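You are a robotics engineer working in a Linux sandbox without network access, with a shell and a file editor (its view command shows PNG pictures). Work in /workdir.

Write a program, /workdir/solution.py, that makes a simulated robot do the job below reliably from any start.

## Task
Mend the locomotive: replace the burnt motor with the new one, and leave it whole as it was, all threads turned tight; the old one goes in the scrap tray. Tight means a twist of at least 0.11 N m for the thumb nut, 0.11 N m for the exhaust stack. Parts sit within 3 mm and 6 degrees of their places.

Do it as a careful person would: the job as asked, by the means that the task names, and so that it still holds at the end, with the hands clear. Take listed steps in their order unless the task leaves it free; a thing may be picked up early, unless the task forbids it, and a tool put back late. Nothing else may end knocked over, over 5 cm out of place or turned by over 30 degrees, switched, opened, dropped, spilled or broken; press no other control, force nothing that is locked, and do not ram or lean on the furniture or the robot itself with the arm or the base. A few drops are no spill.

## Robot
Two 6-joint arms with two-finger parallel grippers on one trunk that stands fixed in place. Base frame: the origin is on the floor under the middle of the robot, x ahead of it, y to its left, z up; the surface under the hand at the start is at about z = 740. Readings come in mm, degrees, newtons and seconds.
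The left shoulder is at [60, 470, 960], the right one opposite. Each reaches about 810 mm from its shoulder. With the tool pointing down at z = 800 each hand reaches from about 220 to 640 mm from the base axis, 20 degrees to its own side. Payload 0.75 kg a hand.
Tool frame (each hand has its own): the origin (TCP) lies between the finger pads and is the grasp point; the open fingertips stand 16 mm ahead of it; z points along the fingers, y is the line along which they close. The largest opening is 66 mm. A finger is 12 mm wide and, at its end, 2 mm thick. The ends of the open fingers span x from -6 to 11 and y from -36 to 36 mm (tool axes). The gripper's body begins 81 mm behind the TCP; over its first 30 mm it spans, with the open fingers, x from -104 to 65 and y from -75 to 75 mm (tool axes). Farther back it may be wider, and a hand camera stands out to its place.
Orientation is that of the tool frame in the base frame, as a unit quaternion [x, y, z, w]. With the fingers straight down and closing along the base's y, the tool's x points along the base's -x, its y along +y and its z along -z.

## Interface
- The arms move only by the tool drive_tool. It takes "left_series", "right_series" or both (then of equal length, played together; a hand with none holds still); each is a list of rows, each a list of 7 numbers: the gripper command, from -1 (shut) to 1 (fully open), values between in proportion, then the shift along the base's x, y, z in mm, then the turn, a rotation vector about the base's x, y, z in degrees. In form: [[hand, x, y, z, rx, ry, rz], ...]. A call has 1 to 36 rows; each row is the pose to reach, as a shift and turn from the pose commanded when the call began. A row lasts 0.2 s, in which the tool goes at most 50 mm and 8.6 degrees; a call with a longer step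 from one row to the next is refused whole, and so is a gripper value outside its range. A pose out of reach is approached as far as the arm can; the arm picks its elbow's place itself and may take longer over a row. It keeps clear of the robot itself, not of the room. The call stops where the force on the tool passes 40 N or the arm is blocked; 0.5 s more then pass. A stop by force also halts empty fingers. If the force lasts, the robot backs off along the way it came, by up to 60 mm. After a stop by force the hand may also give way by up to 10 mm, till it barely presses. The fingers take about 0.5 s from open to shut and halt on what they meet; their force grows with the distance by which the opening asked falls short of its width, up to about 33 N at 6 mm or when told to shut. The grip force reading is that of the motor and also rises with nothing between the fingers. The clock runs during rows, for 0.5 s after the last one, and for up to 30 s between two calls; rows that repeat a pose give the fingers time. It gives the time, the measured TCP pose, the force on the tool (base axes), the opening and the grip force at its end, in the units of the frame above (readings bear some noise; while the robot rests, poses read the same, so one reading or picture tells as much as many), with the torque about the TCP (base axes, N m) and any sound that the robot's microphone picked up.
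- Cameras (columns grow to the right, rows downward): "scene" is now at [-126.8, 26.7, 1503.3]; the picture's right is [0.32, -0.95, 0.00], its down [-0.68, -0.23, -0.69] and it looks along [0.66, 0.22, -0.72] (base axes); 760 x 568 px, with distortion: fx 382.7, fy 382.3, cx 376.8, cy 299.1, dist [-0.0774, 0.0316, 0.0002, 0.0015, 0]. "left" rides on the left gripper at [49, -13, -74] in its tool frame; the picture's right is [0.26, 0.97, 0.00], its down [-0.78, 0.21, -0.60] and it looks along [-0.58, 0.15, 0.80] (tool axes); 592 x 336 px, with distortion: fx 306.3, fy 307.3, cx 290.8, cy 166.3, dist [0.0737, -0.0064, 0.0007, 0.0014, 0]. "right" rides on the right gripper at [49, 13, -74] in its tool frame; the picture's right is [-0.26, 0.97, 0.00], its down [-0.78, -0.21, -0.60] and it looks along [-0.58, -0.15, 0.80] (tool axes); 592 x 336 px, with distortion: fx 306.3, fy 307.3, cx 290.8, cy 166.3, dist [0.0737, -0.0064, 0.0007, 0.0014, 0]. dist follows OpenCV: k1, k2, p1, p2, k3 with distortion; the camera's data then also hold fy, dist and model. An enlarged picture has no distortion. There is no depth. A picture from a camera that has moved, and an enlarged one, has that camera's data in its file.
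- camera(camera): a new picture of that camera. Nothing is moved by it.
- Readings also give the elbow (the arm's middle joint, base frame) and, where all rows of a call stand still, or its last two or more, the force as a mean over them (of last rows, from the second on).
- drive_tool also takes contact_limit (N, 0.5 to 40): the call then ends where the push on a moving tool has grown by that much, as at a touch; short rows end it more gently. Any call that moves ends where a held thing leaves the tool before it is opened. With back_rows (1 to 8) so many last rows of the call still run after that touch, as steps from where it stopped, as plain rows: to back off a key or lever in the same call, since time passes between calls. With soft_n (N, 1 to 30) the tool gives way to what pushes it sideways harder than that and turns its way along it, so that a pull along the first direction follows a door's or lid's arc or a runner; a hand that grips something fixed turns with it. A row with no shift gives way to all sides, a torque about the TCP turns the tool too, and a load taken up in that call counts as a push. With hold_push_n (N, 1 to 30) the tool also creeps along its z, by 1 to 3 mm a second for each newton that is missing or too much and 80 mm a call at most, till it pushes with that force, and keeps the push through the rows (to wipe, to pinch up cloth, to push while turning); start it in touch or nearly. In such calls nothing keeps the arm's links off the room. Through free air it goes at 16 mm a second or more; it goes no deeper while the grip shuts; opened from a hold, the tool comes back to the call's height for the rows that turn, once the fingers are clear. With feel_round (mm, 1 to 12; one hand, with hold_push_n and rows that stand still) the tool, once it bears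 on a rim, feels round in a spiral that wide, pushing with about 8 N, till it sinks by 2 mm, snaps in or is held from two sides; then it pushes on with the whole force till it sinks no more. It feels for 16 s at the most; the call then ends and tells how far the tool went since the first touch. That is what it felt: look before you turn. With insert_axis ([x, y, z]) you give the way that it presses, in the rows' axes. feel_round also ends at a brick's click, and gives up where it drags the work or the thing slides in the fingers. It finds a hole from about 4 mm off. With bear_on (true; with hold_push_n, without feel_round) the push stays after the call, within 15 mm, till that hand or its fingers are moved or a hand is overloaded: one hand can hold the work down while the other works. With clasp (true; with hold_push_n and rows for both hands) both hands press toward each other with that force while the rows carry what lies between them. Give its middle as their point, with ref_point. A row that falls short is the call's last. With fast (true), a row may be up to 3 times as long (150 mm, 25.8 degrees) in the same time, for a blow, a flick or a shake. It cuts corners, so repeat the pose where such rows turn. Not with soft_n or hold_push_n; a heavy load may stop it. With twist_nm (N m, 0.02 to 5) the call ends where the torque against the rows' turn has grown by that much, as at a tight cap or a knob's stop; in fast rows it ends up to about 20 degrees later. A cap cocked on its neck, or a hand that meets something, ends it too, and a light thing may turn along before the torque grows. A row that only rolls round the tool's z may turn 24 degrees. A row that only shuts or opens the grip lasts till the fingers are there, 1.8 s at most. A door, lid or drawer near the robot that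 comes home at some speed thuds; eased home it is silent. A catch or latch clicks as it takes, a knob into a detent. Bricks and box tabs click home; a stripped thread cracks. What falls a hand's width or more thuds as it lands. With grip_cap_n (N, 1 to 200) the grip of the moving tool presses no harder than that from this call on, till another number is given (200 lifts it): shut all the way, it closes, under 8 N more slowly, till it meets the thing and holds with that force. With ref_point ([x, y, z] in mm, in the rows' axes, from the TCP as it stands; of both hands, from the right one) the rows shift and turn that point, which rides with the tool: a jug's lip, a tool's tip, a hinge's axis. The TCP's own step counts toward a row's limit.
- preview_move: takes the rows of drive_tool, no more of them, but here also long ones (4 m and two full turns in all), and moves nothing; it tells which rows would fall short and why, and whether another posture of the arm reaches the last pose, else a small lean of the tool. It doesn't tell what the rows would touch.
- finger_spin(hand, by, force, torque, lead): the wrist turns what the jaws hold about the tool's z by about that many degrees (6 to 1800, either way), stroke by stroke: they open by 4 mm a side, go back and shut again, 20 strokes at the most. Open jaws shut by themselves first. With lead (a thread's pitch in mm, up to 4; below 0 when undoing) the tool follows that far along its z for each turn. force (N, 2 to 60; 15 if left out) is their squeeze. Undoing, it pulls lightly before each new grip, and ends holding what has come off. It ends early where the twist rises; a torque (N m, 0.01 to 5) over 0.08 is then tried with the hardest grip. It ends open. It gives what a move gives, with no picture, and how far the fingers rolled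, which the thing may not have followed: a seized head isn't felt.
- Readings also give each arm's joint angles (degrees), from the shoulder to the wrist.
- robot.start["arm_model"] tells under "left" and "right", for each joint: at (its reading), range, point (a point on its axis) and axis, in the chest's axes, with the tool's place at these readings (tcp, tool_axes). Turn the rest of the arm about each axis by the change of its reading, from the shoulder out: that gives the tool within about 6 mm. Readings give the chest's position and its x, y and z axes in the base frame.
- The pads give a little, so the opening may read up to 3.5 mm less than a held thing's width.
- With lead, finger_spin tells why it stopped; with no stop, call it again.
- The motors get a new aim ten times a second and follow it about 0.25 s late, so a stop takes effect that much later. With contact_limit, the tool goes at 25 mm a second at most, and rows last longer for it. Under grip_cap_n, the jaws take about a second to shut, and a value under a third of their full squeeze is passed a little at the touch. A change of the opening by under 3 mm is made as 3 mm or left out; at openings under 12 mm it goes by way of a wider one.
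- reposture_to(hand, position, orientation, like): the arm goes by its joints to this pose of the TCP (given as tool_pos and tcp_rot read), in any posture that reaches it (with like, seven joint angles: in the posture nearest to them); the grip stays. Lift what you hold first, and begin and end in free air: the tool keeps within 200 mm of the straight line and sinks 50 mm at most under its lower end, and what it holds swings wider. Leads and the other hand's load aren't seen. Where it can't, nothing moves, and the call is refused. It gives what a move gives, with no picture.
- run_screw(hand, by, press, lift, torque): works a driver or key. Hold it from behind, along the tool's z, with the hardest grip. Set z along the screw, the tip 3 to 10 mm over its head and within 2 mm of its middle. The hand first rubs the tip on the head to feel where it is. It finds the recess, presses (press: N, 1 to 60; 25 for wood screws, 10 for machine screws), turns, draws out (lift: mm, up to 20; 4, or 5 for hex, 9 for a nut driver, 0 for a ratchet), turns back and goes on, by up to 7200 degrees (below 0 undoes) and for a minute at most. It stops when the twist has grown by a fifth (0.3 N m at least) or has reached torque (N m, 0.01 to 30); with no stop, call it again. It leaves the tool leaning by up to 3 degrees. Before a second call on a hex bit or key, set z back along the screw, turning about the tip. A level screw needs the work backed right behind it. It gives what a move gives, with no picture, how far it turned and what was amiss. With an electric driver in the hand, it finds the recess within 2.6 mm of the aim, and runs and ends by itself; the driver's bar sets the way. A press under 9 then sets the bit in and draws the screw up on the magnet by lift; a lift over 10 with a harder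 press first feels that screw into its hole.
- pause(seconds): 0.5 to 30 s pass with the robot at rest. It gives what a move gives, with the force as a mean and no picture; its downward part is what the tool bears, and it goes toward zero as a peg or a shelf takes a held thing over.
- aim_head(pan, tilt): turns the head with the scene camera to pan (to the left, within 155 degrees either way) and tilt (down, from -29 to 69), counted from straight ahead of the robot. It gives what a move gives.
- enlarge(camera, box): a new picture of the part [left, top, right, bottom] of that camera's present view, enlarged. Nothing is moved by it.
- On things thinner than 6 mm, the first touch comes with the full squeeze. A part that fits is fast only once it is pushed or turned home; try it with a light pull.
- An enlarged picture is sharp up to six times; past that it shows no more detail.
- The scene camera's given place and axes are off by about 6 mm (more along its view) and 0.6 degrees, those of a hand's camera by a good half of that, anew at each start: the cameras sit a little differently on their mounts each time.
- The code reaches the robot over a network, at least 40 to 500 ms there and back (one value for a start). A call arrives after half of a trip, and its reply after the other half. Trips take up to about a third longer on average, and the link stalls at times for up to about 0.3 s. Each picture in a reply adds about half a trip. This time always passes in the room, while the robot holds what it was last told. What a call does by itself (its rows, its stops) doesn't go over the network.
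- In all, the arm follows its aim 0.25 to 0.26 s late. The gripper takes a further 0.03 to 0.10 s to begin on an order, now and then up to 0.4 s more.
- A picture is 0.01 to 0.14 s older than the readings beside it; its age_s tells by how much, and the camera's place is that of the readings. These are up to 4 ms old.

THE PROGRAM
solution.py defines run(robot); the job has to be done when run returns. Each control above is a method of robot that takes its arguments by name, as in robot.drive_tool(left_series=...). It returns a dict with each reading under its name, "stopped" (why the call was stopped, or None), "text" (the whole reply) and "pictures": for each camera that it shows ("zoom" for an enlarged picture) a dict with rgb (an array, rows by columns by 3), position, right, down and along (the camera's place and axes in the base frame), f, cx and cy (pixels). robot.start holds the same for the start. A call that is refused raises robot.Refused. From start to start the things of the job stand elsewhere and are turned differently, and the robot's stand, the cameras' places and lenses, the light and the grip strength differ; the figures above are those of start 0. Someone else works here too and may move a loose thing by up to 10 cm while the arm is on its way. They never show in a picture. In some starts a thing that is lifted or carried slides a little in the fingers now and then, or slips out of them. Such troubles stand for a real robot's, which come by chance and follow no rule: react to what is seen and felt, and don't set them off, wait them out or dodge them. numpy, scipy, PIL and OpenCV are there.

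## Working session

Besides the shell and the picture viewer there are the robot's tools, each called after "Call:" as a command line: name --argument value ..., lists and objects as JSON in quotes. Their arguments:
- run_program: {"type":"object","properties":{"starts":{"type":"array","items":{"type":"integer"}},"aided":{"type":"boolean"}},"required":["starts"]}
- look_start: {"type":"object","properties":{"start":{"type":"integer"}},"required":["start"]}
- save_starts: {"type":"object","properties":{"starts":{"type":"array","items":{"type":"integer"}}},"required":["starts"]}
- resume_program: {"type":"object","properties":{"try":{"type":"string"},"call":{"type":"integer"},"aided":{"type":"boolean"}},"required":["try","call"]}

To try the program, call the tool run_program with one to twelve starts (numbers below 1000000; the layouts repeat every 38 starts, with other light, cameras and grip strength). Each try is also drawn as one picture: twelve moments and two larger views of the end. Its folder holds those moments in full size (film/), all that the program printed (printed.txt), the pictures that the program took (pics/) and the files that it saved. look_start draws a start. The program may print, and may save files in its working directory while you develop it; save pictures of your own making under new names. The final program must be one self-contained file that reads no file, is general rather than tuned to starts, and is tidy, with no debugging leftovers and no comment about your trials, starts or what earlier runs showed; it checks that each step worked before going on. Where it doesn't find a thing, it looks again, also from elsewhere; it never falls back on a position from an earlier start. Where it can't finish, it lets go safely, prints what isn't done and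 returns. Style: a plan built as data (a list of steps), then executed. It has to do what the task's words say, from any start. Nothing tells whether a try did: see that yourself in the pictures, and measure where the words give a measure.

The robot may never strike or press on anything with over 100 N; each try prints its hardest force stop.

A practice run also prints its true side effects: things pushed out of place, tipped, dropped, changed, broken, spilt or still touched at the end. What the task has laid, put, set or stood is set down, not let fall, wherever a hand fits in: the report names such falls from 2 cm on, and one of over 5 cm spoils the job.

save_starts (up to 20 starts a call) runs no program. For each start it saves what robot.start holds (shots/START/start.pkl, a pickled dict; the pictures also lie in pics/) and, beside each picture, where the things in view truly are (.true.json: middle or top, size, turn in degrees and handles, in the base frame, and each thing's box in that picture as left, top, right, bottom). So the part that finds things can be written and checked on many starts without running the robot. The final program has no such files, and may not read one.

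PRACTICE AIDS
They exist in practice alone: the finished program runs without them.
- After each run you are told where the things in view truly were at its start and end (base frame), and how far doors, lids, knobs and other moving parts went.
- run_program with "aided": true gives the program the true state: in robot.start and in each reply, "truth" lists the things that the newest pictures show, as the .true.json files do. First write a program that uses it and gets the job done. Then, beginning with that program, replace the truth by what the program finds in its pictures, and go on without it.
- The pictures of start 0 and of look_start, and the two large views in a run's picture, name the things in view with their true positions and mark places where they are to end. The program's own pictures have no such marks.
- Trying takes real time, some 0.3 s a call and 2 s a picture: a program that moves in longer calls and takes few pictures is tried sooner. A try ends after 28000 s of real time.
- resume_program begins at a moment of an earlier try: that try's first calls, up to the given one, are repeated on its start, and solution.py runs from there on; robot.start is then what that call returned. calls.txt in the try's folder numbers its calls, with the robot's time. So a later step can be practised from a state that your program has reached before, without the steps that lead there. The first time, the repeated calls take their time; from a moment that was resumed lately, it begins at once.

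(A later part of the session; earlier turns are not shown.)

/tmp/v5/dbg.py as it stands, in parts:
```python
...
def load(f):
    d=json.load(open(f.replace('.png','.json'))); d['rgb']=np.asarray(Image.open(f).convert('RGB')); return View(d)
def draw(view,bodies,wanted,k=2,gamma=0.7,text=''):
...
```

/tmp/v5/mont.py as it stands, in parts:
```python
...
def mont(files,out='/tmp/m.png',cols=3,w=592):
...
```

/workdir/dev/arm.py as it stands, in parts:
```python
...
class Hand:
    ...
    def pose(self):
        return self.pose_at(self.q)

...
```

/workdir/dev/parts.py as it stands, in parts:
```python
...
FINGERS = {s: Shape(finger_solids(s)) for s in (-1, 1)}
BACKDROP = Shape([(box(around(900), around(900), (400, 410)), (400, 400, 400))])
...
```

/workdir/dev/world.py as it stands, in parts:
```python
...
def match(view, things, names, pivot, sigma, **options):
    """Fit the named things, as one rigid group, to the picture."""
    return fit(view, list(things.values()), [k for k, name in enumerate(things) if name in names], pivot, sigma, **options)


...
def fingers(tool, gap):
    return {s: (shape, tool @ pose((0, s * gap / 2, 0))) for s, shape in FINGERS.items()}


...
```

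Call:
run_program --starts '[39,40,41,42,46,47,60,61,64,73]'

```text
start 39: the program ran to its end; ended at 1787 s after 1336 calls; force stops 0; side effects: none; picture: runs/066_start39/film.png
truly, at the start (base frame, mm): new motor middle [445.0, 337.0, 774.0], turned 40.0 degrees; engine bonnet middle [435.0, 27.0, 825.0], turned -90.0 degrees; locomotive cab middle [435.0, 123.0, 846.0], turned -90.0 degrees; exhaust stack middle [435.0, -31.0, 872.0], turned -90.0 degrees; scrap tray top [485.0, -235.0, 756.0], turned 90.0 degrees; locomotive chassis middle [435.0, 55.0, 814.0], turned -90.0 degrees; scrap tray middle [485.0, -235.0, 763.0], turned -90.0 degrees; locomotive project board middle [400.0, 55.0, 760.0], turned -90.0 degrees; locomotive leaflet middle [700.0, 65.0, 873.0], turned -86.0 degrees
truly, at the end (base frame, mm): engine bonnet middle [435.0, 27.0, 825.0], turned -91.0 degrees; locomotive cab middle [436.0, 123.0, 846.0], turned -90.0 degrees; exhaust stack middle [435.0, -31.0, 872.0], turned -115.0 degrees; burnt motor middle [489.0, -232.0, 778.0], turned 90.0 degrees; scrap tray top [485.0, -235.0, 756.0], turned 90.0 degrees; duster middle [530.0, 613.0, 757.0], its own corners [[550.0, 625.0, 741.0], [598.0, 683.0, 741.0], [525.0, 665.0, 743.0], [504.0, 510.0, 742.0]], 33% lying open; green t-shirt middle [601.0, -547.0, 776.0], its own corners (two of the hem, then the upper outer ends) [[681.0, -550.0, 743.0], [606.0, -569.0, 741.0], [583.0, -447.0, 741.0], [661.0, -618.0, 743.0]], the middle of its top edge [508.0, -493.0, 742.0], 17% lying open; scrap tray middle [485.0, -235.0, 763.0], turned -90.0 degrees
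Trouble with the new motor: the new motor is not where it was.
The front nut took a twist of 0.29 N m.
The rear nut took a twist of 0.29 N m.
The stack took a twist of 0.25 N m.
The motor is replaced and the locomotive is whole again.

start 40: the program ran to its end; ended at 1785 s after 1286 calls; force stops 0; side effects: none; picture: runs/066_start40/film.png
truly, at the start (base frame, mm): new motor middle [487.0, 141.0, 774.0], turned 122.0 degrees; engine bonnet middle [435.0, -123.0, 825.0], turned -90.0 degrees; locomotive cab middle [435.0, -27.0, 846.0], turned -90.0 degrees; exhaust stack middle [435.0, -181.0, 872.0], turned -90.0 degrees; scrap tray top [485.0, -385.0, 756.0], turned 90.0 degrees; locomotive chassis middle [435.0, -95.0, 814.0], turned -90.0 degrees; locomotive project board middle [400.0, -95.0, 760.0], turned -90.0 degrees; scrap tray middle [485.0, -385.0, 763.0], turned -90.0 degrees; locomotive leaflet middle [693.0, -107.0, 873.0], turned -88.0 degrees
truly, at the end (base frame, mm): new motor middle [435.0, -109.0, 801.0], turned -164.0 degrees; ballast weight middle [436.0, -109.0, 829.0], turned -90.0 degrees; engine bonnet middle [435.0, -122.0, 825.0], turned -90.0 degrees; locomotive cab middle [436.0, -27.0, 846.0], turned -90.0 degrees; exhaust stack middle [434.0, -181.0, 872.0], turned 70.0 degrees; burnt motor middle [483.0, -384.0, 778.0], turned -149.0 degrees; scrap tray top [485.0, -385.0, 756.0], turned 90.0 degrees; scrap tray middle [485.0, -385.0, 763.0], turned -90.0 degrees; duster middle [530.0, 463.0, 757.0], its own corners [[550.0, 475.0, 741.0], [598.0, 533.0, 741.0], [525.0, 515.0, 743.0], [504.0, 360.0, 742.0]], 33% lying open; green t-shirt middle [601.0, -697.0, 776.0], its own corners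 (two of the hem, then the upper outer ends) [[681.0, -700.0, 743.0], [606.0, -719.0, 741.0], [583.0, -597.0, 741.0], [661.0, -768.0, 743.0]], the middle of its top edge [508.0, -643.0, 742.0], 17% lying open
Trouble with the new motor: the new motor is not where it was.
The front nut took a twist of 0.32 N m.
The rear nut took a twist of 0.22 N m.
The stack took a twist of 0.27 N m.
The motor is replaced and the locomotive is whole again.

start 41: the program ran to its end; ended at 1972 s after 1264 calls; force stops 0; side effects: none; picture: runs/066_start41/film.png
truly, at the start (base frame, mm): new motor middle [556.0, 172.0, 774.0], turned 137.0 degrees; engine bonnet middle [485.0, -73.0, 825.0], turned -90.0 degrees; locomotive cab middle [485.0, 23.0, 846.0], turned -90.0 degrees; exhaust stack middle [485.0, -131.0, 872.0], turned -90.0 degrees; scrap tray top [535.0, -335.0, 756.0], turned 90.0 degrees; locomotive chassis middle [485.0, -45.0, 814.0], turned -90.0 degrees; locomotive project board middle [450.0, -45.0, 760.0], turned -90.0 degrees; locomotive leaflet middle [743.0, -21.0, 873.0], turned -96.0 degrees; scrap tray middle [535.0, -335.0, 763.0], turned -90.0 degrees
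truly, at the end (base frame, mm): engine bonnet middle [486.0, -72.0, 825.0], turned -90.0 degrees; locomotive cab middle [485.0, 23.0, 846.0], turned -91.0 degrees; exhaust stack middle [485.0, -130.0, 872.0], turned 86.0 degrees; burnt motor middle [533.0, -333.0, 778.0], turned 30.0 degrees; scrap tray top [535.0, -335.0, 756.0], turned 90.0 degrees; duster middle [580.0, 513.0, 757.0], its own corners [[600.0, 525.0, 741.0], [648.0, 583.0, 741.0], [575.0, 565.0, 743.0], [554.0, 410.0, 742.0]], 33% lying open; scrap tray middle [535.0, -335.0, 763.0], turned -90.0 degrees; green t-shirt middle [651.0, -647.0, 776.0], its own corners (two of the hem, then the upper outer ends) [[731.0, -650.0, 743.0], [656.0, -669.0, 741.0], [633.0, -547.0, 741.0], [711.0, -718.0, 743.0]], the middle of its top edge [558.0, -593.0, 742.0], 17% lying open
The front nut took a twist of 0.31 N m.
The rear nut took a twist of 0.30 N m.
The stack took a twist of 0.21 N m.
The motor is replaced and the locomotive is whole again.

start 42: the program ran to its end; ended at 141 s after 84 calls; force stops 0; side effects: none; picture: runs/066_start42/film.png
truly, at the start (base frame, mm): new motor middle [519.0, 159.0, 764.0], turned -90.0 degrees; engine bonnet middle [435.0, -73.0, 825.0], turned -90.0 degrees; locomotive cab middle [435.0, 23.0, 846.0], turned -90.0 degrees; exhaust stack middle [435.0, -131.0, 872.0], turned -90.0 degrees; scrap tray top [485.0, -335.0, 756.0], turned 90.0 degrees; locomotive chassis middle [435.0, -45.0, 814.0], turned -90.0 degrees; locomotive project board middle [400.0, -45.0, 760.0], turned -90.0 degrees; scrap tray middle [485.0, -335.0, 763.0], turned -90.0 degrees; locomotive leaflet middle [692.0, -72.0, 873.0], turned -91.0 degrees
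truly, at the end (base frame, mm): new motor middle [519.0, 159.0, 764.0], turned -90.0 degrees; engine bonnet middle [435.0, -73.0, 825.0], turned -90.0 degrees; locomotive cab middle [435.0, 23.0, 846.0], turned -90.0 degrees; exhaust stack middle [435.0, -131.0, 872.0], turned -90.0 degrees; scrap tray top [485.0, -335.0, 756.0], turned 90.0 degrees; duster middle [530.0, 513.0, 757.0], its own corners [[550.0, 525.0, 741.0], [598.0, 583.0, 741.0], [525.0, 565.0, 743.0], [504.0, 410.0, 742.0]], 33% lying open; scrap tray middle [485.0, -335.0, 763.0], turned -90.0 degrees; green t-shirt middle [601.0, -647.0, 776.0], its own corners (two of the hem, then the upper outer ends) [[681.0, -650.0, 743.0], [606.0, -669.0, 741.0], [583.0, -547.0, 741.0], [661.0, -718.0, 743.0]], the middle of its top edge [508.0, -593.0, 742.0], 17% lying open
Trouble with the locomotive: the left camera does not show its fingers.
Trouble with the locomotive: the left camera does not show its fingers.
Trouble with the locomotive: the left camera does not show its fingers.
Trouble with the locomotive: the left camera does not show its fingers.
Trouble with the locomotive: the left camera does not show its fingers.
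Not done: get ready: locomotive; set aside: cab; set aside: stack; set aside: bonnet; set aside: rear nut; set aside: front nut; set aside: ballast; scrap: burnt motor; put on: new motor; put on: ballast; screw on: front nut; screw on: rear nut; put on: bonnet; screw on: stack; put on: cab

start 46: the program ran to its end; ended at 1792 s after 1250 calls; force stops 0; side effects: none; picture: runs/066_start46/film.png
truly, at the start (base frame, mm): new motor middle [398.0, 185.0, 774.0], turned -153.0 degrees; engine bonnet middle [385.0, -123.0, 825.0], turned -90.0 degrees; locomotive cab middle [385.0, -27.0, 846.0], turned -90.0 degrees; exhaust stack middle [385.0, -181.0, 872.0], turned -90.0 degrees; scrap tray top [435.0, -385.0, 756.0], turned 90.0 degrees; locomotive chassis middle [385.0, -95.0, 814.0], turned -90.0 degrees; locomotive project board middle [350.0, -95.0, 760.0], turned -90.0 degrees; scrap tray middle [435.0, -385.0, 763.0], turned -90.0 degrees; locomotive leaflet middle [637.0, -78.0, 873.0], turned -87.0 degrees
truly, at the end (base frame, mm): engine bonnet middle [385.0, -124.0, 825.0], turned -90.0 degrees; locomotive cab middle [385.0, -28.0, 846.0], turned -91.0 degrees; exhaust stack middle [384.0, -181.0, 872.0], turned 58.0 degrees; burnt motor middle [433.0, -382.0, 778.0], turned -149.0 degrees; scrap tray top [435.0, -385.0, 756.0], turned 90.0 degrees; scrap tray middle [435.0, -385.0, 763.0], turned -90.0 degrees; duster middle [480.0, 463.0, 757.0], its own corners [[500.0, 475.0, 741.0], [548.0, 533.0, 741.0], [475.0, 515.0, 743.0], [454.0, 360.0, 742.0]], 33% lying open; green t-shirt middle [551.0, -697.0, 776.0], its own corners (two of the hem, then the upper outer ends) [[631.0, -700.0, 743.0], [556.0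, -719.0, 741.0], [533.0, -597.0, 741.0], [611.0, -768.0, 743.0]], the middle of its top edge [458.0, -643.0, 742.0], 17% lying open
Trouble with the ballast: the ballast is not where it was.
Trouble with the ballast: the ballast is not where it was.
The front nut took a twist of 0.28 N m.
The rear nut took a twist of 0.22 N m.
The stack took a twist of 0.25 N m.
The motor is replaced and the locomotive is whole again.

start 47: the program ran to its end; ended at 1646 s after 1273 calls; force stops 0; side effects: none; picture: runs/066_start47/film.png
truly, at the start (base frame, mm): new motor middle [363.0, 222.0, 774.0], turned -100.0 degrees; engine bonnet middle [385.0, -23.0, 825.0], turned -90.0 degrees; locomotive cab middle [385.0, 73.0, 846.0], turned -90.0 degrees; exhaust stack middle [385.0, -81.0, 872.0], turned -90.0 degrees; scrap tray top [435.0, -285.0, 756.0], turned 90.0 degrees; locomotive chassis middle [385.0, 5.0, 814.0], turned -90.0 degrees; locomotive project board middle [350.0, 5.0, 760.0], turned -90.0 degrees; scrap tray middle [435.0, -285.0, 763.0], turned -90.0 degrees; locomotive leaflet middle [651.0, -29.0, 873.0], turned -92.0 degrees
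truly, at the end (base frame, mm): engine bonnet middle [385.0, -22.0, 825.0], turned -90.0 degrees; locomotive cab middle [386.0, 73.0, 846.0], turned -90.0 degrees; exhaust stack middle [384.0, -81.0, 872.0], turned -29.0 degrees; burnt motor middle [433.0, -286.0, 778.0], turned -120.0 degrees; scrap tray top [435.0, -285.0, 756.0], turned 90.0 degrees; duster middle [480.0, 563.0, 757.0], its own corners [[500.0, 575.0, 741.0], [548.0, 633.0, 741.0], [475.0, 615.0, 743.0], [454.0, 461.0, 742.0]], 33% lying open; green t-shirt middle [552.0, -596.0, 776.0], its own corners (two of the hem, then the upper outer ends) [[631.0, -600.0, 743.0], [556.0, -619.0, 741.0], [533.0, -497.0, 741.0], [611.0, -668.0, 743.0]], the middle of its top edge [458.0, -543.0, 742.0], 17% lying open; scrap tray middle [435.0, -285.0, 763.0], turned -90.0 degrees
The front nut took a twist of 0.31 N m.
The rear nut took a twist of 0.25 N m.
The stack took a twist of 0.29 N m.
The motor is replaced and the locomotive is whole again.

start 60: the program ran to its end; ended at 1748 s after 1259 calls; force stops 0; side effects: none; picture: runs/066_start60/film.png
truly, at the start (base frame, mm): new motor middle [422.0, 280.0, 774.0], turned -14.0 degrees; engine bonnet middle [385.0, 27.0, 825.0], turned -90.0 degrees; locomotive cab middle [385.0, 123.0, 846.0], turned -90.0 degrees; exhaust stack middle [385.0, -31.0, 872.0], turned -90.0 degrees; scrap tray top [435.0, -235.0, 756.0], turned 90.0 degrees; locomotive chassis middle [385.0, 55.0, 814.0], turned -90.0 degrees; scrap tray middle [435.0, -235.0, 763.0], turned -90.0 degrees; locomotive project board middle [350.0, 55.0, 760.0], turned -90.0 degrees; locomotive leaflet middle [623.0, 60.0, 873.0], turned -89.0 degrees
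truly, at the end (base frame, mm): engine bonnet middle [385.0, 27.0, 825.0], turned -90.0 degrees; locomotive cab middle [385.0, 123.0, 846.0], turned -90.0 degrees; exhaust stack middle [385.0, -31.0, 872.0], turned -13.0 degrees; burnt motor middle [437.0, -236.0, 778.0], turned 31.0 degrees; scrap tray top [435.0, -235.0, 756.0], turned 90.0 degrees; duster middle [480.0, 613.0, 757.0], its own corners [[500.0, 625.0, 741.0], [548.0, 683.0, 741.0], [475.0, 665.0, 743.0], [454.0, 510.0, 742.0]], 33% lying open; green t-shirt middle [551.0, -547.0, 776.0], its own corners (two of the hem, then the upper outer ends) [[631.0, -550.0, 743.0], [556.0, -569.0, 741.0], [533.0, -447.0, 741.0], [611.0, -618.0, 743.0]], the middle of its top edge [458.0, -493.0, 742.0], 17% lying open; scrap tray middle [435.0, -235.0, 763.0], turned -90.0 degrees
The front nut took a twist of 0.30 N m.
The rear nut took a twist of 0.21 N m.
The stack took a twist of 0.21 N m.
The motor is replaced and the locomotive is whole again.

start 61: the program ran to its end; ended at 1620 s after 1242 calls; force stops 0; side effects: none; picture: runs/066_start61/film.png
truly, at the start (base frame, mm): new motor middle [482.0, 156.0, 764.0], turned -2.0 degrees; engine bonnet middle [435.0, -123.0, 825.0], turned -90.0 degrees; locomotive cab middle [435.0, -27.0, 846.0], turned -90.0 degrees; exhaust stack middle [435.0, -181.0, 872.0], turned -90.0 degrees; scrap tray top [485.0, -385.0, 756.0], turned 90.0 degrees; locomotive chassis middle [435.0, -95.0, 814.0], turned -90.0 degrees; scrap tray middle [485.0, -385.0, 763.0], turned -90.0 degrees; locomotive project board middle [400.0, -95.0, 760.0], turned -90.0 degrees; locomotive leaflet middle [680.0, -77.0, 873.0], turned -92.0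 degrees
truly, at the end (base frame, mm): new motor middle [435.0, -109.0, 801.0], turned 165.0 degrees; ballast weight middle [435.0, -110.0, 829.0], turned -90.0 degrees; engine bonnet middle [435.0, -124.0, 825.0], turned -90.0 degrees; locomotive cab middle [436.0, -28.0, 846.0], turned -90.0 degrees; exhaust stack middle [435.0, -181.0, 872.0], turned 51.0 degrees; burnt motor middle [482.0, -384.0, 778.0], turned -149.0 degrees; scrap tray top [485.0, -385.0, 756.0], turned 90.0 degrees; scrap tray middle [485.0, -385.0, 763.0], turned -90.0 degrees; duster middle [530.0, 463.0, 757.0], its own corners [[550.0, 475.0, 741.0], [598.0, 533.0, 741.0], [525.0, 515.0, 743.0], [504.0, 360.0, 742.0]], 33% lying open; green t-shirt middle [601.0, -697.0, 776.0], its own corners (two of the hem, then the upper outer ends) [[681.0, -700.0, 743.0], [606.0, -719.0, 741.0], [583.0, -597.0, 741.0], [661.0, -768.0, 743.0]], the middle of its top edge [508.0, -643.0, 742.0], 17% lying open
The front nut took a twist of 0.29 N m.
The rear nut took a twist of 0.22 N m.
The stack took a twist of 0.26 N m.
The motor is replaced and the locomotive is whole again.

start 64: the program ran to its end; ended at 1778 s after 1202 calls; force stops 0; side effects: none; picture: runs/066_start64/film.png
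truly, at the start (base frame, mm): new motor middle [442.0, 353.0, 774.0], turned 49.0 degrees; engine bonnet middle [385.0, 77.0, 825.0], turned -90.0 degrees; locomotive cab middle [385.0, 173.0, 846.0], turned -90.0 degrees; exhaust stack middle [385.0, 19.0, 872.0], turned -90.0 degrees; scrap tray top [435.0, -185.0, 756.0], turned 90.0 degrees; scrap tray middle [435.0, -185.0, 763.0], turned -90.0 degrees; locomotive chassis middle [385.0, 105.0, 814.0], turned -90.0 degrees; locomotive project board middle [350.0, 105.0, 760.0], turned -90.0 degrees; locomotive leaflet middle [668.0, 101.0, 873.0], turned -90.0 degrees
truly, at the end (base frame, mm): engine bonnet middle [385.0, 77.0, 825.0], turned -90.0 degrees; locomotive cab middle [385.0, 173.0, 846.0], turned -90.0 degrees; exhaust stack middle [384.0, 19.0, 872.0], turned -44.0 degrees; burnt motor middle [432.0, -184.0, 778.0], turned 90.0 degrees; scrap tray top [435.0, -185.0, 756.0], turned 90.0 degrees; green t-shirt middle [551.0, -497.0, 776.0], its own corners (two of the hem, then the upper outer ends) [[631.0, -500.0, 743.0], [556.0, -519.0, 741.0], [533.0, -397.0, 741.0], [611.0, -568.0, 743.0]], the middle of its top edge [458.0, -443.0, 742.0], 17% lying open; duster middle [480.0, 663.0, 757.0], its own corners [[500.0, 675.0, 741.0], [548.0, 733.0, 741.0], [475.0, 715.0, 743.0], [454.0, 560.0, 742.0]], 33% lying open; scrap tray middle [435.0, -185.0, 763.0], turned -90.0 degrees
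The front nut took a twist of 0.26 N m.
The rear nut took a twist of 0.23 N m.
The stack took a twist of 0.17 N m.
The motor is replaced and the locomotive is whole again.

start 73: the program ran to its end; ended at 1639 s after 1176 calls; force stops 0; side effects: none; picture: runs/066_start73/film.png
truly, at the start (base frame, mm): new motor middle [450.0, 329.0, 774.0], turned -137.0 degrees; engine bonnet middle [385.0, 27.0, 825.0], turned -90.0 degrees; locomotive cab middle [385.0, 123.0, 846.0], turned -90.0 degrees; exhaust stack middle [385.0, -31.0, 872.0], turned -90.0 degrees; scrap tray top [435.0, -235.0, 756.0], turned 90.0 degrees; locomotive chassis middle [385.0, 55.0, 814.0], turned -90.0 degrees; locomotive project board middle [350.0, 55.0, 760.0], turned -90.0 degrees; scrap tray middle [435.0, -235.0, 763.0], turned -90.0 degrees; locomotive leaflet middle [639.0, 52.0, 873.0], turned -93.0 degrees
truly, at the end (base frame, mm): engine bonnet middle [385.0, 27.0, 825.0], turned -90.0 degrees; locomotive cab middle [386.0, 122.0, 846.0], turned -90.0 degrees; exhaust stack middle [385.0, -31.0, 872.0], turned -26.0 degrees; burnt motor middle [431.0, -233.0, 778.0], turned 30.0 degrees; scrap tray top [435.0, -235.0, 756.0], turned 90.0 degrees; duster middle [480.0, 613.0, 757.0], its own corners [[500.0, 625.0, 741.0], [548.0, 683.0, 741.0], [475.0, 665.0, 743.0], [454.0, 510.0, 742.0]], 33% lying open; green t-shirt middle [551.0, -547.0, 776.0], its own corners (two of the hem, then the upper outer ends) [[631.0, -550.0, 743.0], [556.0, -569.0, 741.0], [533.0, -447.0, 741.0], [611.0, -618.0, 743.0]], the middle of its top edge [458.0, -493.0, 742.0], 17% lying open; scrap tray middle [435.0, -235.0, 763.0], turned -90.0 degrees
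The front nut took a twist of 0.39 N m.
The rear nut took a twist of 0.31 N m.
The stack took a twist of 0.20 N m.
The motor is replaced and the locomotive is whole again.
```

```bash
cd /workdir; ls runs/066_start42/pics | tr '\n' ' '; cat dev/dbg.py; cat dev/mont.py; cat dev/vis.py
```

```text
000_left.json 000_left.png 000_right.json 000_right.png 000_scene.json 000_scene.png 007_scene.json 007_scene.png 008_zoom.json 008_zoom.png 009_zoom.json 009_zoom.png 010_zoom.json 010_zoom.png 011_zoom.json 011_zoom.png 012_zoom.json 012_zoom.png 017_left.json 017_left.png 024_scene.json 024_scene.png 025_zoom.json 025_zoom.png 026_zoom.json 026_zoom.png 027_zoom.json 027_zoom.png 028_zoom.json 028_zoom.png 029_zoom.json 029_zoom.png 034_left.json 034_left.png 043_scene.json 043_scene.png 044_zoom.json 044_zoom.png 045_zoom.json 045_zoom.png 046_zoom.json 046_zoom.png 047_zoom.json 047_zoom.png 048_zoom.json 048_zoom.png 053_left.json 053_left.png 062_scene.json 062_scene.png 063_zoom.json 063_zoom.png 064_zoom.json 064_zoom.png 065_zoom.json 065_zoom.png 066_zoom.json 066_zoom.png 067_zoom.json 067_zoom.png 072_left.json 072_left.png 082_scene.json 082_scene.png 083_zoom.json 083_zoom.png 084_zoom.json 084_zoom.png 085_zoom.json 085_zoom.png 086_zoom.json 086_zoom.png 087_zoom.json 087_zoom.png 092_left.json 092_left.png import json, pickle, cv2, numpy as np
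from PIL import Image
from vis import *
from mont import mont
np.set_printoptions(precision=2,suppress=True,linewidth=200)
def load(f):
    d=json.load(open(f.replace('.png','.json'))); d['rgb']=np.asarray(Image.open(f).convert('RGB')); return View(d)
def draw(view,bodies,wanted,k=2,gamma=0.7,text=''):
    im=cv2.resize((255*(view.rgb/255.)**gamma).astype('uint8'),None,fx=k,fy=k,interpolation=cv2.INTER_CUBIC)
    P,n,s,_=outline(view,bodies,wanted,3)
    if len(P):
        u=view.project(P); g,q=search_edges(view,u,n,s,2)
        for a,gg,qq in zip(u,g,q):
            c=(0,255,255) if qq>0.3 and abs(gg)<0.8 else (255,0,255)
            cv2.circle(im,tuple(np.round(((a+.5)*k-.5)*8).astype(int)),6,c,-1,cv2.LINE_AA,3)
    cv2.putText(im,text,(40,22),0,0.7,(255,255,0),2)
    return im
def calls(run):
    """(picture file, last readings) in order"""
    import glob
    d=pickle.load(open(run+'/log.pkl','rb'))
    files=sorted(f for f in glob.glob(run+'/pics/*.png') if '/000_' not in f)
    out=[]; last=d['start']
    for name,kw,r,cmd,pics in d['log']:
        if 'left_tool_pos' in r: last=r
        if pics: out.append((kw['camera'],last,r))
    files=files[-len(out):] if out else []
    return [(f,)+o for f,o in zip(files,out)]
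def shots(n):
    import glob
    S=pickle.load(open(glob.glob('/workdir/runs/%03d_*/shots.pkl'%n)[0],'rb'))
    for s in S: s['view']=View(s['pic']); s['view'].pose=s['pose']
    return S
def ortho(v,z,xr,yr,k=6,g=.7):
    xs=np.arange(xr[1],xr[0],-1/k); ys=np.arange(yr[1],yr[0],-1/k)
    P=np.stack([*np.meshgrid(xs,ys,indexing='ij'),np.full((len(xs),len(ys)),z)],-1)
    u=v.project(P).astype(np.float32); im=cv2.remap((255*(v.rgb/255.)**g).astype('uint8'),u[...,0],u[...,1],cv2.INTER_CUBIC)
    for y in range(int(yr[0])//10*10+10,int(yr[1]),10):
        c=int((yr[1]-y)*k); im[::4,c]=(0,255,255); cv2.putText(im,str(y),(c+2,im.shape[0]-5),0,.4,(255,255,0),1)
    for x in range(int(xr[0])//10*10+10,int(xr[1]),10):
        r=int((xr[1]-x)*k); im[r,::4]=(0,255,255); cv2.putText(im,str(x),(2,r-2),0,.4,(255,255,0),1)
    return im
import sys
from PIL import Image, ImageDraw
def mont(files,out='/tmp/m.png',cols=3,w=592):
    ims=[Image.open(f).convert('RGB') if isinstance(f,str) else Image.fromarray(f) for f in files]
    ims=[im.resize((w,round(im.height*w/im.width)),Image.LANCZOS) if im.width!=w else im for im in ims]
    h=max(im.height for im in ims); rows=(len(ims)+cols-1)//cols
    W=Image.new('RGB',(min(cols,len(ims))*w,rows*h))
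    for i,im in enumerate(ims):
        ImageDraw.Draw(im).text((3,3),files[i].split('/')[-1] if isinstance(files[i],str) else str(i),fill=(255,255,0))
        W.paste(im,((i%cols)*w,(i//cols)*h))
    W.save(out)
if __name__=='__main__':
    mont(sys.argv[3:],cols=int(sys.argv[1]),w=int(sys.argv[2]))
import math
import cv2
import numpy as np
from scipy.spatial import ConvexHull
from scipy.spatial.transform import Rotation


# ---------------------------------------------------------------- poses

def rot(vector):
    """Rotation matrix of a rotation vector in degrees."""
    return cv2.Rodrigues(np.radians(np.asarray(vector, float)))[0]


def rotvec(matrix):
    return np.degrees(Rotation.from_matrix(matrix[:3, :3]).as_rotvec())


def pose(position=(0, 0, 0), rotation=None):
    T = np.eye(4)
    T[:3, 3] = position
    if rotation is not None:
        T[:3, :3] = rotation
    return T


def inv(T):
    return pose(-T[:3, :3].T @ T[:3, 3], T[:3, :3].T)


def apply(T, points):
    return np.asarray(points, float) @ T[:3, :3].T + T[:3, 3]


def twist(x, pivot):
    """The motion that turns by x[3:] about the pivot and shifts by x[:3]."""
    R = rot(x[3:])
    return pose(pivot - R @ pivot + x[:3], R)


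def offset(A, B):
    """Shift and turn that lead from pose A to pose B."""
    return np.r_[B[:3, 3] - A[:3, 3], rotvec(B[:3, :3] @ A[:3, :3].T)]


# ---------------------------------------------------------------- shapes

def box(x, y, z):
    return np.array([(a, b, c) for a in x for b in y for c in z], float)


def drum(radius, z, at=(0, 0), sides=28):
    angles = np.arange(sides) * 2 * math.pi / sides
    radius = radius * (1 + 3.3 / sides ** 2)
    return np.array([(at[0] + radius * math.cos(a), at[1] + radius * math.sin(a), h) for h in z for a in angles])


class Shape:
    """A rigid thing made of convex solids, each given as (corners, colour). A solid without a colour only hides."""

    def __init__(self, solids):
        self.solids, corners, edges, normals = [], [], [], []
        self.middles = np.array([points.mean(0) for points, _ in solids])
        self.radii = np.array([np.linalg.norm(points - points.mean(0), axis=1).max() for points, _ in solids])
        count = 0
        for points, colour in solids:
            hull = ConvexHull(points)
            planes = hull.equations
            self.solids.append((planes[np.unique(planes.round(4) + 0.0, axis=0, return_index=True)[1]], colour))
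            for a, face in enumerate(hull.simplices):
                for k, b in enumerate(hull.neighbors[a]):
                    if colour is not None and a < b and planes[a, :3] @ planes[b, :3] < 0.99999:
                        edges.append(np.delete(face, k) + count)
                        normals.append((planes[a, :3], planes[b, :3]))
            corners.append(points)
            count += len(points)
        self.corners = np.vstack(corners)
        self.edges = np.array(edges, int).reshape(-1, 2)
        self.normals = np.array(normals).reshape(-1, 2, 3)
        self.sharp = (self.normals[:, 0] * self.normals[:, 1]).sum(1) < 0.85


def cast(bodies, eye, rays):
    """Distance, shaded colour (NaN where unknown) and body index of what each unit ray meets first."""
    depth = np.full(len(rays), np.inf)
    colours = np.full((len(rays), 3), np.nan)
    owner = np.full(len(rays), -1)
    for index, (shape, T) in enumerate(bodies):
        origin, local = apply(inv(T), eye), rays @ T[:3, :3]
        reach = shape.middles - origin
        span = (reach ** 2).sum(1) - shape.radii ** 2
        passing = reach @ local.T > np.where(span > 0, np.sqrt(np.abs(span)), -np.inf)[:, None]
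        for k in np.flatnonzero(passing.any(1)):
            (planes, colour), near = shape.solids[k], np.flatnonzero(passing[k])
            slope = local[near] @ planes[:, :3].T
            slope[np.abs(slope) < 1e-9] = 1e-9
            t = -(planes[:, :3] @ origin + planes[:, 3]) / slope
            entries = np.where(slope < 0, t, -np.inf)
            entry = entries.max(1)
            hit = (entry < np.where(slope > 0, t, np.inf).min(1)) & (entry > 0) & (entry < depth[near])
            near = near[hit]
            depth[near], owner[near] = entry[hit], index
            if colour is None:
                colours[near] = np.nan
            else:
                upward = planes[entries[hit].argmax(1), :3] @ T[2, :3]
                colours[near] = np.outer(0.65 + 0.35 * upward, colour)
    return depth, colours, owner


# ---------------------------------------------------------------- pictures

TONES = np.array([[1 / 3, 1 / 3, 1 / 3], [1.6, -1.6, 0], [0.8, 0.8, -1.6]], np.float32)


def tones(rgb):
    """Log brightness and two colour ratios: their steps at an edge do not depend on the light's strength or cast."""
    return np.log(np.asarray(rgb, np.float32) + 20) @ TONES.T


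class View:
    """A picture with its lens and the camera's pose (x right, y down, z along the view)."""

    def __init__(self, picture):
        self.rgb = np.asarray(picture["rgb"])
        self.height, self.width = self.rgb.shape[:2]
        self.f = picture["f"]
        self.K = np.array([[self.f, 0, picture["cx"]], [0, picture.get("fy", self.f), picture["cy"]], [0, 0, 1.0]])
        self.dist = np.array(picture.get("dist", np.zeros(5)), float)
        axes = np.array([picture["right"], picture["down"], picture["along"]], float).T
        self.pose = pose(picture["position"], Rotation.from_matrix(axes).as_matrix())
        self.smooth = cv2.GaussianBlur(self.rgb.astype(np.float32), (0, 0), 0.6)
        self.tones = tones(self.smooth)

    def project(self, points):
        local = apply(inv(self.pose), points)
        xy = local[..., :2] / np.maximum(local[..., 2:], 1e-6)
        x, y = np.clip(xy[..., 0], -1.8, 1.8), np.clip(xy[..., 1], -1.8, 1.8)
        k1, k2, p1, p2, k3 = self.dist
        r2 = x * x + y * y
        gain = 1 + r2 * (k1 + r2 * (k2 + r2 * k3))
        bent = np.stack([x * gain + 2 * p1 * x * y + p2 * (r2 + 2 * x * x),
                         y * gain + 2 * p2 * x * y + p1 * (r2 + 2 * y * y)], -1)
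        return bent * self.K.diagonal()[:2] + self.K[:2, 2]

    def rays(self, pixels):
        xy = cv2.undistortPoints(np.asarray(pixels, float).reshape(-1, 1, 2), self.K, self.dist)[:, 0]
        rays = np.c_[xy, np.ones(len(xy))] @ self.pose[:3, :3].T
        return rays / np.linalg.norm(rays, axis=1, keepdims=True)

    def on_level(self, pixels, z):
        """Where the rays of these pixels meet the level plane at height z."""
        eye, rays = self.pose[:3, 3], self.rays(pixels)
        return eye + rays * ((z - eye[2]) / rays[:, 2:])

    def inside(self, pixels, margin=0):
        return ((pixels >= margin) & (pixels <= np.array([self.width, self.height]) - 1 - margin)).all(-1)


def sample(image, pixels):
    pixels = pixels.astype(np.float32)
    return cv2.remap(image, pixels[..., 0], pixels[..., 1], cv2.INTER_LINEAR, borderMode=cv2.BORDER_REPLICATE)


# ---------------------------------------------------------------- fitting shapes to pictures

def outline(view, bodies, wanted, spacing=4.0):
    """Points on the visible edges of the wanted bodies, with their normals in the picture and the tone step to expect."""
    eye = view.pose[:3, 3]
    found = []
    for index in wanted:
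        shape, T = bodies[index]
        ends = shape.corners[shape.edges]
        facing = np.einsum("ekc,ec->ek", shape.normals, apply(inv(T), eye) - ends[:, 0]) > 0
        shown = np.flatnonzero((facing[:, 0] != facing[:, 1]) | (facing.all(1) & shape.sharp))
        if not len(shown):
            continue
        ends = apply(T, ends[shown])
        along = ends[:, 1] - ends[:, 0]
        length = np.linalg.norm(along, axis=1)
        closest = ends[:, 0] + along * np.clip(((eye - ends[:, 0]) * along).sum(1) / length ** 2, 0, 1)[:, None]
        steps = np.r_[0, np.cumsum(length * view.f / np.linalg.norm(closest - eye, axis=1) / spacing)]
        marks = np.arange(0.5, steps[-1])
        edge = np.searchsorted(steps, marks) - 1
        share = (marks - steps[edge]) / np.diff(steps)[edge]
        found.append(np.c_[ends[edge, 0] + along[edge] * share[:, None], along[edge] / length[edge, None],
                           np.full(len(edge), index), shown[edge], share])
    found = np.vstack(found) if found else np.zeros((0, 9))
    found = found[((found[:, :3] - eye) @ view.pose[:3, 2] > 15) & view.inside(view.project(found[:, :3]), 3)]
    if not len(found):
        return found[:, :3], found[:, :2], found[:, :3], found[:, 6:]
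    points = found[:, :3]
    pixels = view.project(points)
    tangent = view.project(points + 0.2 * found[:, 3:6]) - pixels
    normal = tangent[:, ::-1] * (1, -1) / (np.linalg.norm(tangent, axis=1, keepdims=True) + 1e-9)
    distance = np.linalg.norm(points - eye, axis=1)
    depth, colours, _ = cast(bodies, eye, np.vstack([(points - eye) / distance[:, None],
                                                     view.rays(pixels - 1.5 * normal), view.rays(pixels + 1.5 * normal)]))
    depth, colours = depth.reshape(3, -1), colours.reshape(3, -1, 3)
    step = tones(colours[2]) - tones(colours[1])
    keep = (depth[0] > distance - 0.15) & (np.linalg.norm(np.nan_to_num(step), axis=1) > 0.15)
    return points[keep], normal[keep], step[keep], found[keep, 6:]


def search_edges(view, pixels, normal, step, reach):
    """For each point: how far along its normal the picture shows the expected step, and how well it does (0 to 1)."""
    shifts = np.arange(-reach - 2, reach + 2.1, 0.5)
    line = pixels[:, None] + normal[:, None] * shifts[:, None]
    profile = sample(view.tones, line)
    change = profile[:, 4:] - profile[:, :-4]
    size = np.linalg.norm(step, axis=1, keepdims=True)
    agreement = np.einsum("nsc,nc->ns", change, step / size)
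    quality = np.tanh(np.maximum(agreement, 0) / (0.08 + 0.25 * size)) * np.clip(agreement / (np.linalg.norm(change, axis=2) + 1e-6), 0, 1)
    peak = (agreement[:, 2:-2] >= agreement[:, 1:-3]) & (agreement[:, 2:-2] >= agreement[:, 3:-1])
    rating = quality[:, 2:-2] * peak * np.exp(-0.5 * (shifts[4:-4] / (0.8 * reach)) ** 2)
    best = rating.argmax(1) + 2
    rows = np.arange(len(best))[:, None]
    plain = sample(view.smooth, line)
    slope = (plain[:, 3:-1] - plain[:, 1:-3])[rows, best[:, None] + np.arange(-2, 3)]
    weight = np.maximum(np.einsum("nsc,nc->ns", slope, slope[:, 2]), 0)
    weight = (weight - 0.8 * weight.min(1, keepdims=True)) + 1e-6
    fine = weight @ np.arange(-1, 1.1, 0.5) / weight.sum(1)
    return shifts[best + 2] + 1.2 * fine, quality[rows[:, 0], best] * (rating.max(1) > 0.1)


def jacobian(view, points, normal, pivot):
    base = view.project(points)
    return np.stack([((view.project(apply(twist(0.02 * unit, pivot), points)) - base) * normal).sum(1) / 0.02
                     for unit in np.eye(6)], 1)


def coarse_guesses(view, points, normal, step, reach, turns, count):
    """The best few shifts and turns of the outline in the picture, as displacements of its points."""
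    blur = max(1.2, reach / 14)
    stride = max(1, round(blur * 0.8))
    pixels = view.project(points)
    middle = pixels.mean(0)
    span = np.linalg.norm(pixels - middle, axis=1).max() + reach + 3 * blur
    low, high = (np.clip(middle + side * span, 0, (view.width, view.height)).astype(int) for side in (-1, 1))
    soft = cv2.GaussianBlur(view.tones[low[1]:high[1], low[0]:high[0]], (0, 0), blur)
    gy, gx = np.gradient(soft * 2.5 * blur, axis=(0, 1))
    pad = int(reach) + 2
    field = np.pad(np.concatenate([gx, gy], 2), ((pad, pad), (pad, pad), (0, 0)))
    grid = np.arange(-(int(reach) // stride), int(reach) // stride + 1) * stride
    pick = np.unique(np.linspace(0, len(points) - 1, 260).astype(int))
    size = np.linalg.norm(step[pick], axis=1)
    probe = (normal[pick, :, None] * (step[pick] / size[:, None])[:, None]).reshape(-1, 6).astype(np.float32)
    guesses = []
    for turn in turns:
        turned = middle + (pixels - middle) @ rot((0, 0, turn))[:2, :2].T
        at = np.clip(turned[pick].round().astype(int), low, high - 1) - low + pad
        patches = field[at[:, 1, None, None] + grid[:, None], at[:, 0, None, None] + grid]
        response = np.einsum("nyxc,nc->nyx", patches, probe) / (0.08 + 0.4 * size[:, None, None])
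        score = np.tanh(response).clip(-0.3).mean(0).astype(np.float32)
        for y, x in np.argwhere(score == cv2.dilate(score, np.ones((5, 5)))):
            guesses.append((score[y, x], turned + (grid[x], grid[y]) - pixels))
    guesses.sort(key=lambda guess: -guess[0])
    chosen = []
    for _, shift in guesses[:60]:
        if all(np.abs(shift - other).max() > 3 * blur for other in chosen):
            chosen.append(shift)
    return chosen[:count]


class Fit:
    """The motion that lays some bodies on their edges in a picture; `score` is the share of the outline that was found."""

    def __init__(self, x, pivot, score=0.0, count=0, info=None):
        self.x, self.pivot, self.motion, self.score, self.count = x, pivot, twist(x, pivot), score, count
        self.info = np.zeros((6, 6)) if info is None else info

    def doubt(self, view):
        """The covariance of a small thing's shift and turn: its distance from the camera is the least sure."""
        ray = 0.015 * np.r_[self.pivot - view.pose[:3, 3], 0, 0, 0]
        return np.linalg.inv(self.info + 0.05 * np.eye(6)) + 0.04 * np.eye(6) + np.outer(ray, ray)


def shifted(bodies, moving, motion):
    return [(shape, motion @ T if index in moving else T) for index, (shape, T) in enumerate(bodies)]


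def refine(view, bodies, moving, pivot, sigma, x, reaches):
    """Gauss-Newton on the edge distances, from the motion x, with a prior of the given spread around no motion."""
    prior = np.diag(1 / np.square(sigma))
    for reach in reaches:
        points, normal, step, _ = outline(view, shifted(bodies, moving, twist(x, pivot)), moving)
        if len(points) < 8:
            return Fit(x, pivot)
        for _ in range(2):
            pixels = view.project(points)
            gap, quality = search_edges(view, pixels, normal, step, reach)
            J = jacobian(view, points, normal, pivot + x[:3])
            dx = np.zeros(6)
            for scale in (reach, reach / 2, reach / 4, reach / 4):
                weight = quality / (1 + ((gap - J @ dx) / scale) ** 2) ** 2
                info = (J.T * weight) @ J / (1.0 + 0.4 * reach) ** 2
                dx = np.linalg.solve(info + prior, (J.T * weight) @ gap / (1.0 + 0.4 * reach) ** 2 - prior @ x)
            points = apply(twist(dx, pivot + x[:3]), points)
            x = np.r_[x[:3] + dx[:3], rotvec(rot(dx[3:]) @ rot(x[3:]))]
    support = quality * np.exp(-0.5 * ((gap - J @ dx) / 0.8) ** 2)
    return Fit(x, pivot, support.mean(), len(points), info)


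def fit(view, bodies, moving, pivot, sigma, reach, turns=(0,), tries=3, heights=(0,)):
    """Move the given bodies together till they match the picture; first search within a reach (pixels), at these turns and heights."""
    sigma, pivot = np.asarray(sigma, float), np.asarray(pivot, float)
    starts = []
    for lift in np.outer(heights, np.eye(6)[2]):
        points, normal, step, _ = outline(view, shifted(bodies, moving, pose(lift[:3])), moving)
        if len(points) >= 8:
            J = np.vstack([jacobian(view, points, np.tile(axis, (len(points), 1)), pivot + lift[:3]) for axis in np.eye(2)])
            starts += [lift + np.linalg.solve(J.T @ J / len(points) + np.diag(4 / sigma ** 2), J.T @ shift.T.ravel() / len(points))
                       for shift in coarse_guesses(view, points, normal, step, reach, turns, tries)]
    fits = [refine(view, bodies, moving, pivot, sigma, x, (8, 4) if reach > 15 else (4,)) for x in starts or [np.zeros(6)]]
    best = max(fits, key=lambda f: f.score * f.count ** 0.25 * math.exp(-0.004 * np.sum((f.x / sigma) ** 2)))
    return refine(view, bodies, moving, pivot, sigma, best.x, (3, 2))
```

```bash
cd /workdir/dev; cat > t_calib.py <<'EOF'
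"""offline: finger calibration on the first hand pictures of runs"""
import sys, glob, re
from dbg import *
from world import *
def mount(name):
    side=1 if name=='left' else -1
    axes=np.array([[0.2555,0.9668,0.0005],[-0.7757,0.205,-0.5968],[-0.577,0.1524,0.8024]])*np.outer((side,1,1),(1,side,1))
    return pose((49,-13*side,-74.2),Rotation.from_matrix(axes.T).as_matrix())
def cal(f,gap=66.0,**o):
    v=load(f); v.pose=mount('left' if 'left' in f else 'right')
    things={**fingers(np.eye(4),gap),"backdrop":(BACKDROP,np.eye(4))}
    F=match(v,things,set(FINGERS),(0,0,0),(3,3,3,.3,.3,.3),**{'reach':30,**o})
    B=[(sh,F.motion@T if k in FINGERS else T) for k,(sh,T) in things.items()]
    return F,v,B
if __name__=='__main__':
    ims=[]
    for f in sys.argv[1:]:
        F,v,B=cal(f); print(f,F.x,'%.2f'%F.score,F.count); ims.append(draw(v,B,[0,1],text='%.2f'%F.score))
    mont(ims[:4],cols=2,w=888)
EOF
export OMP_NUM_THREADS=1; P=../runs/066_start42/pics; python t_calib.py $P/017_left.png $P/000_left.png $P/000_right.png ../runs/066_start41/pics/017_left.png $P/034_left.png $P/053_left.png $P/072_left.png $P/092_left.png
```

```text
../runs/066_start42/pics/017_left.png [ 4.3  -0.6  -6.79 -0.16 -0.05  0.47] 0.55 203
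../runs/066_start42/pics/000_left.png [ 1.21  2.33 -0.4   0.01 -0.05 -0.03] 0.35 202
../runs/066_start42/pics/000_right.png [-3.16  0.29  1.21  0.01 -0.05 -0.15] 0.67 195
../runs/066_start41/pics/017_left.png [-4.31 -2.78  1.52  0.01 -0.18  0.1 ] 0.82 189
../runs/066_start42/pics/034_left.png [ 3.91 -3.95 -6.12  0.15 -0.06 -0.52] 0.58 200
../runs/066_start42/pics/053_left.png [ 3.91 -3.92 -6.14  0.14 -0.08 -0.51] 0.58 199
../runs/066_start42/pics/072_left.png [ 3.97 -3.89 -6.34  0.12 -0.08 -0.51] 0.61 199
../runs/066_start42/pics/092_left.png [ 3.94 -3.92 -6.21  0.14 -0.07 -0.52] 0.61 200
```

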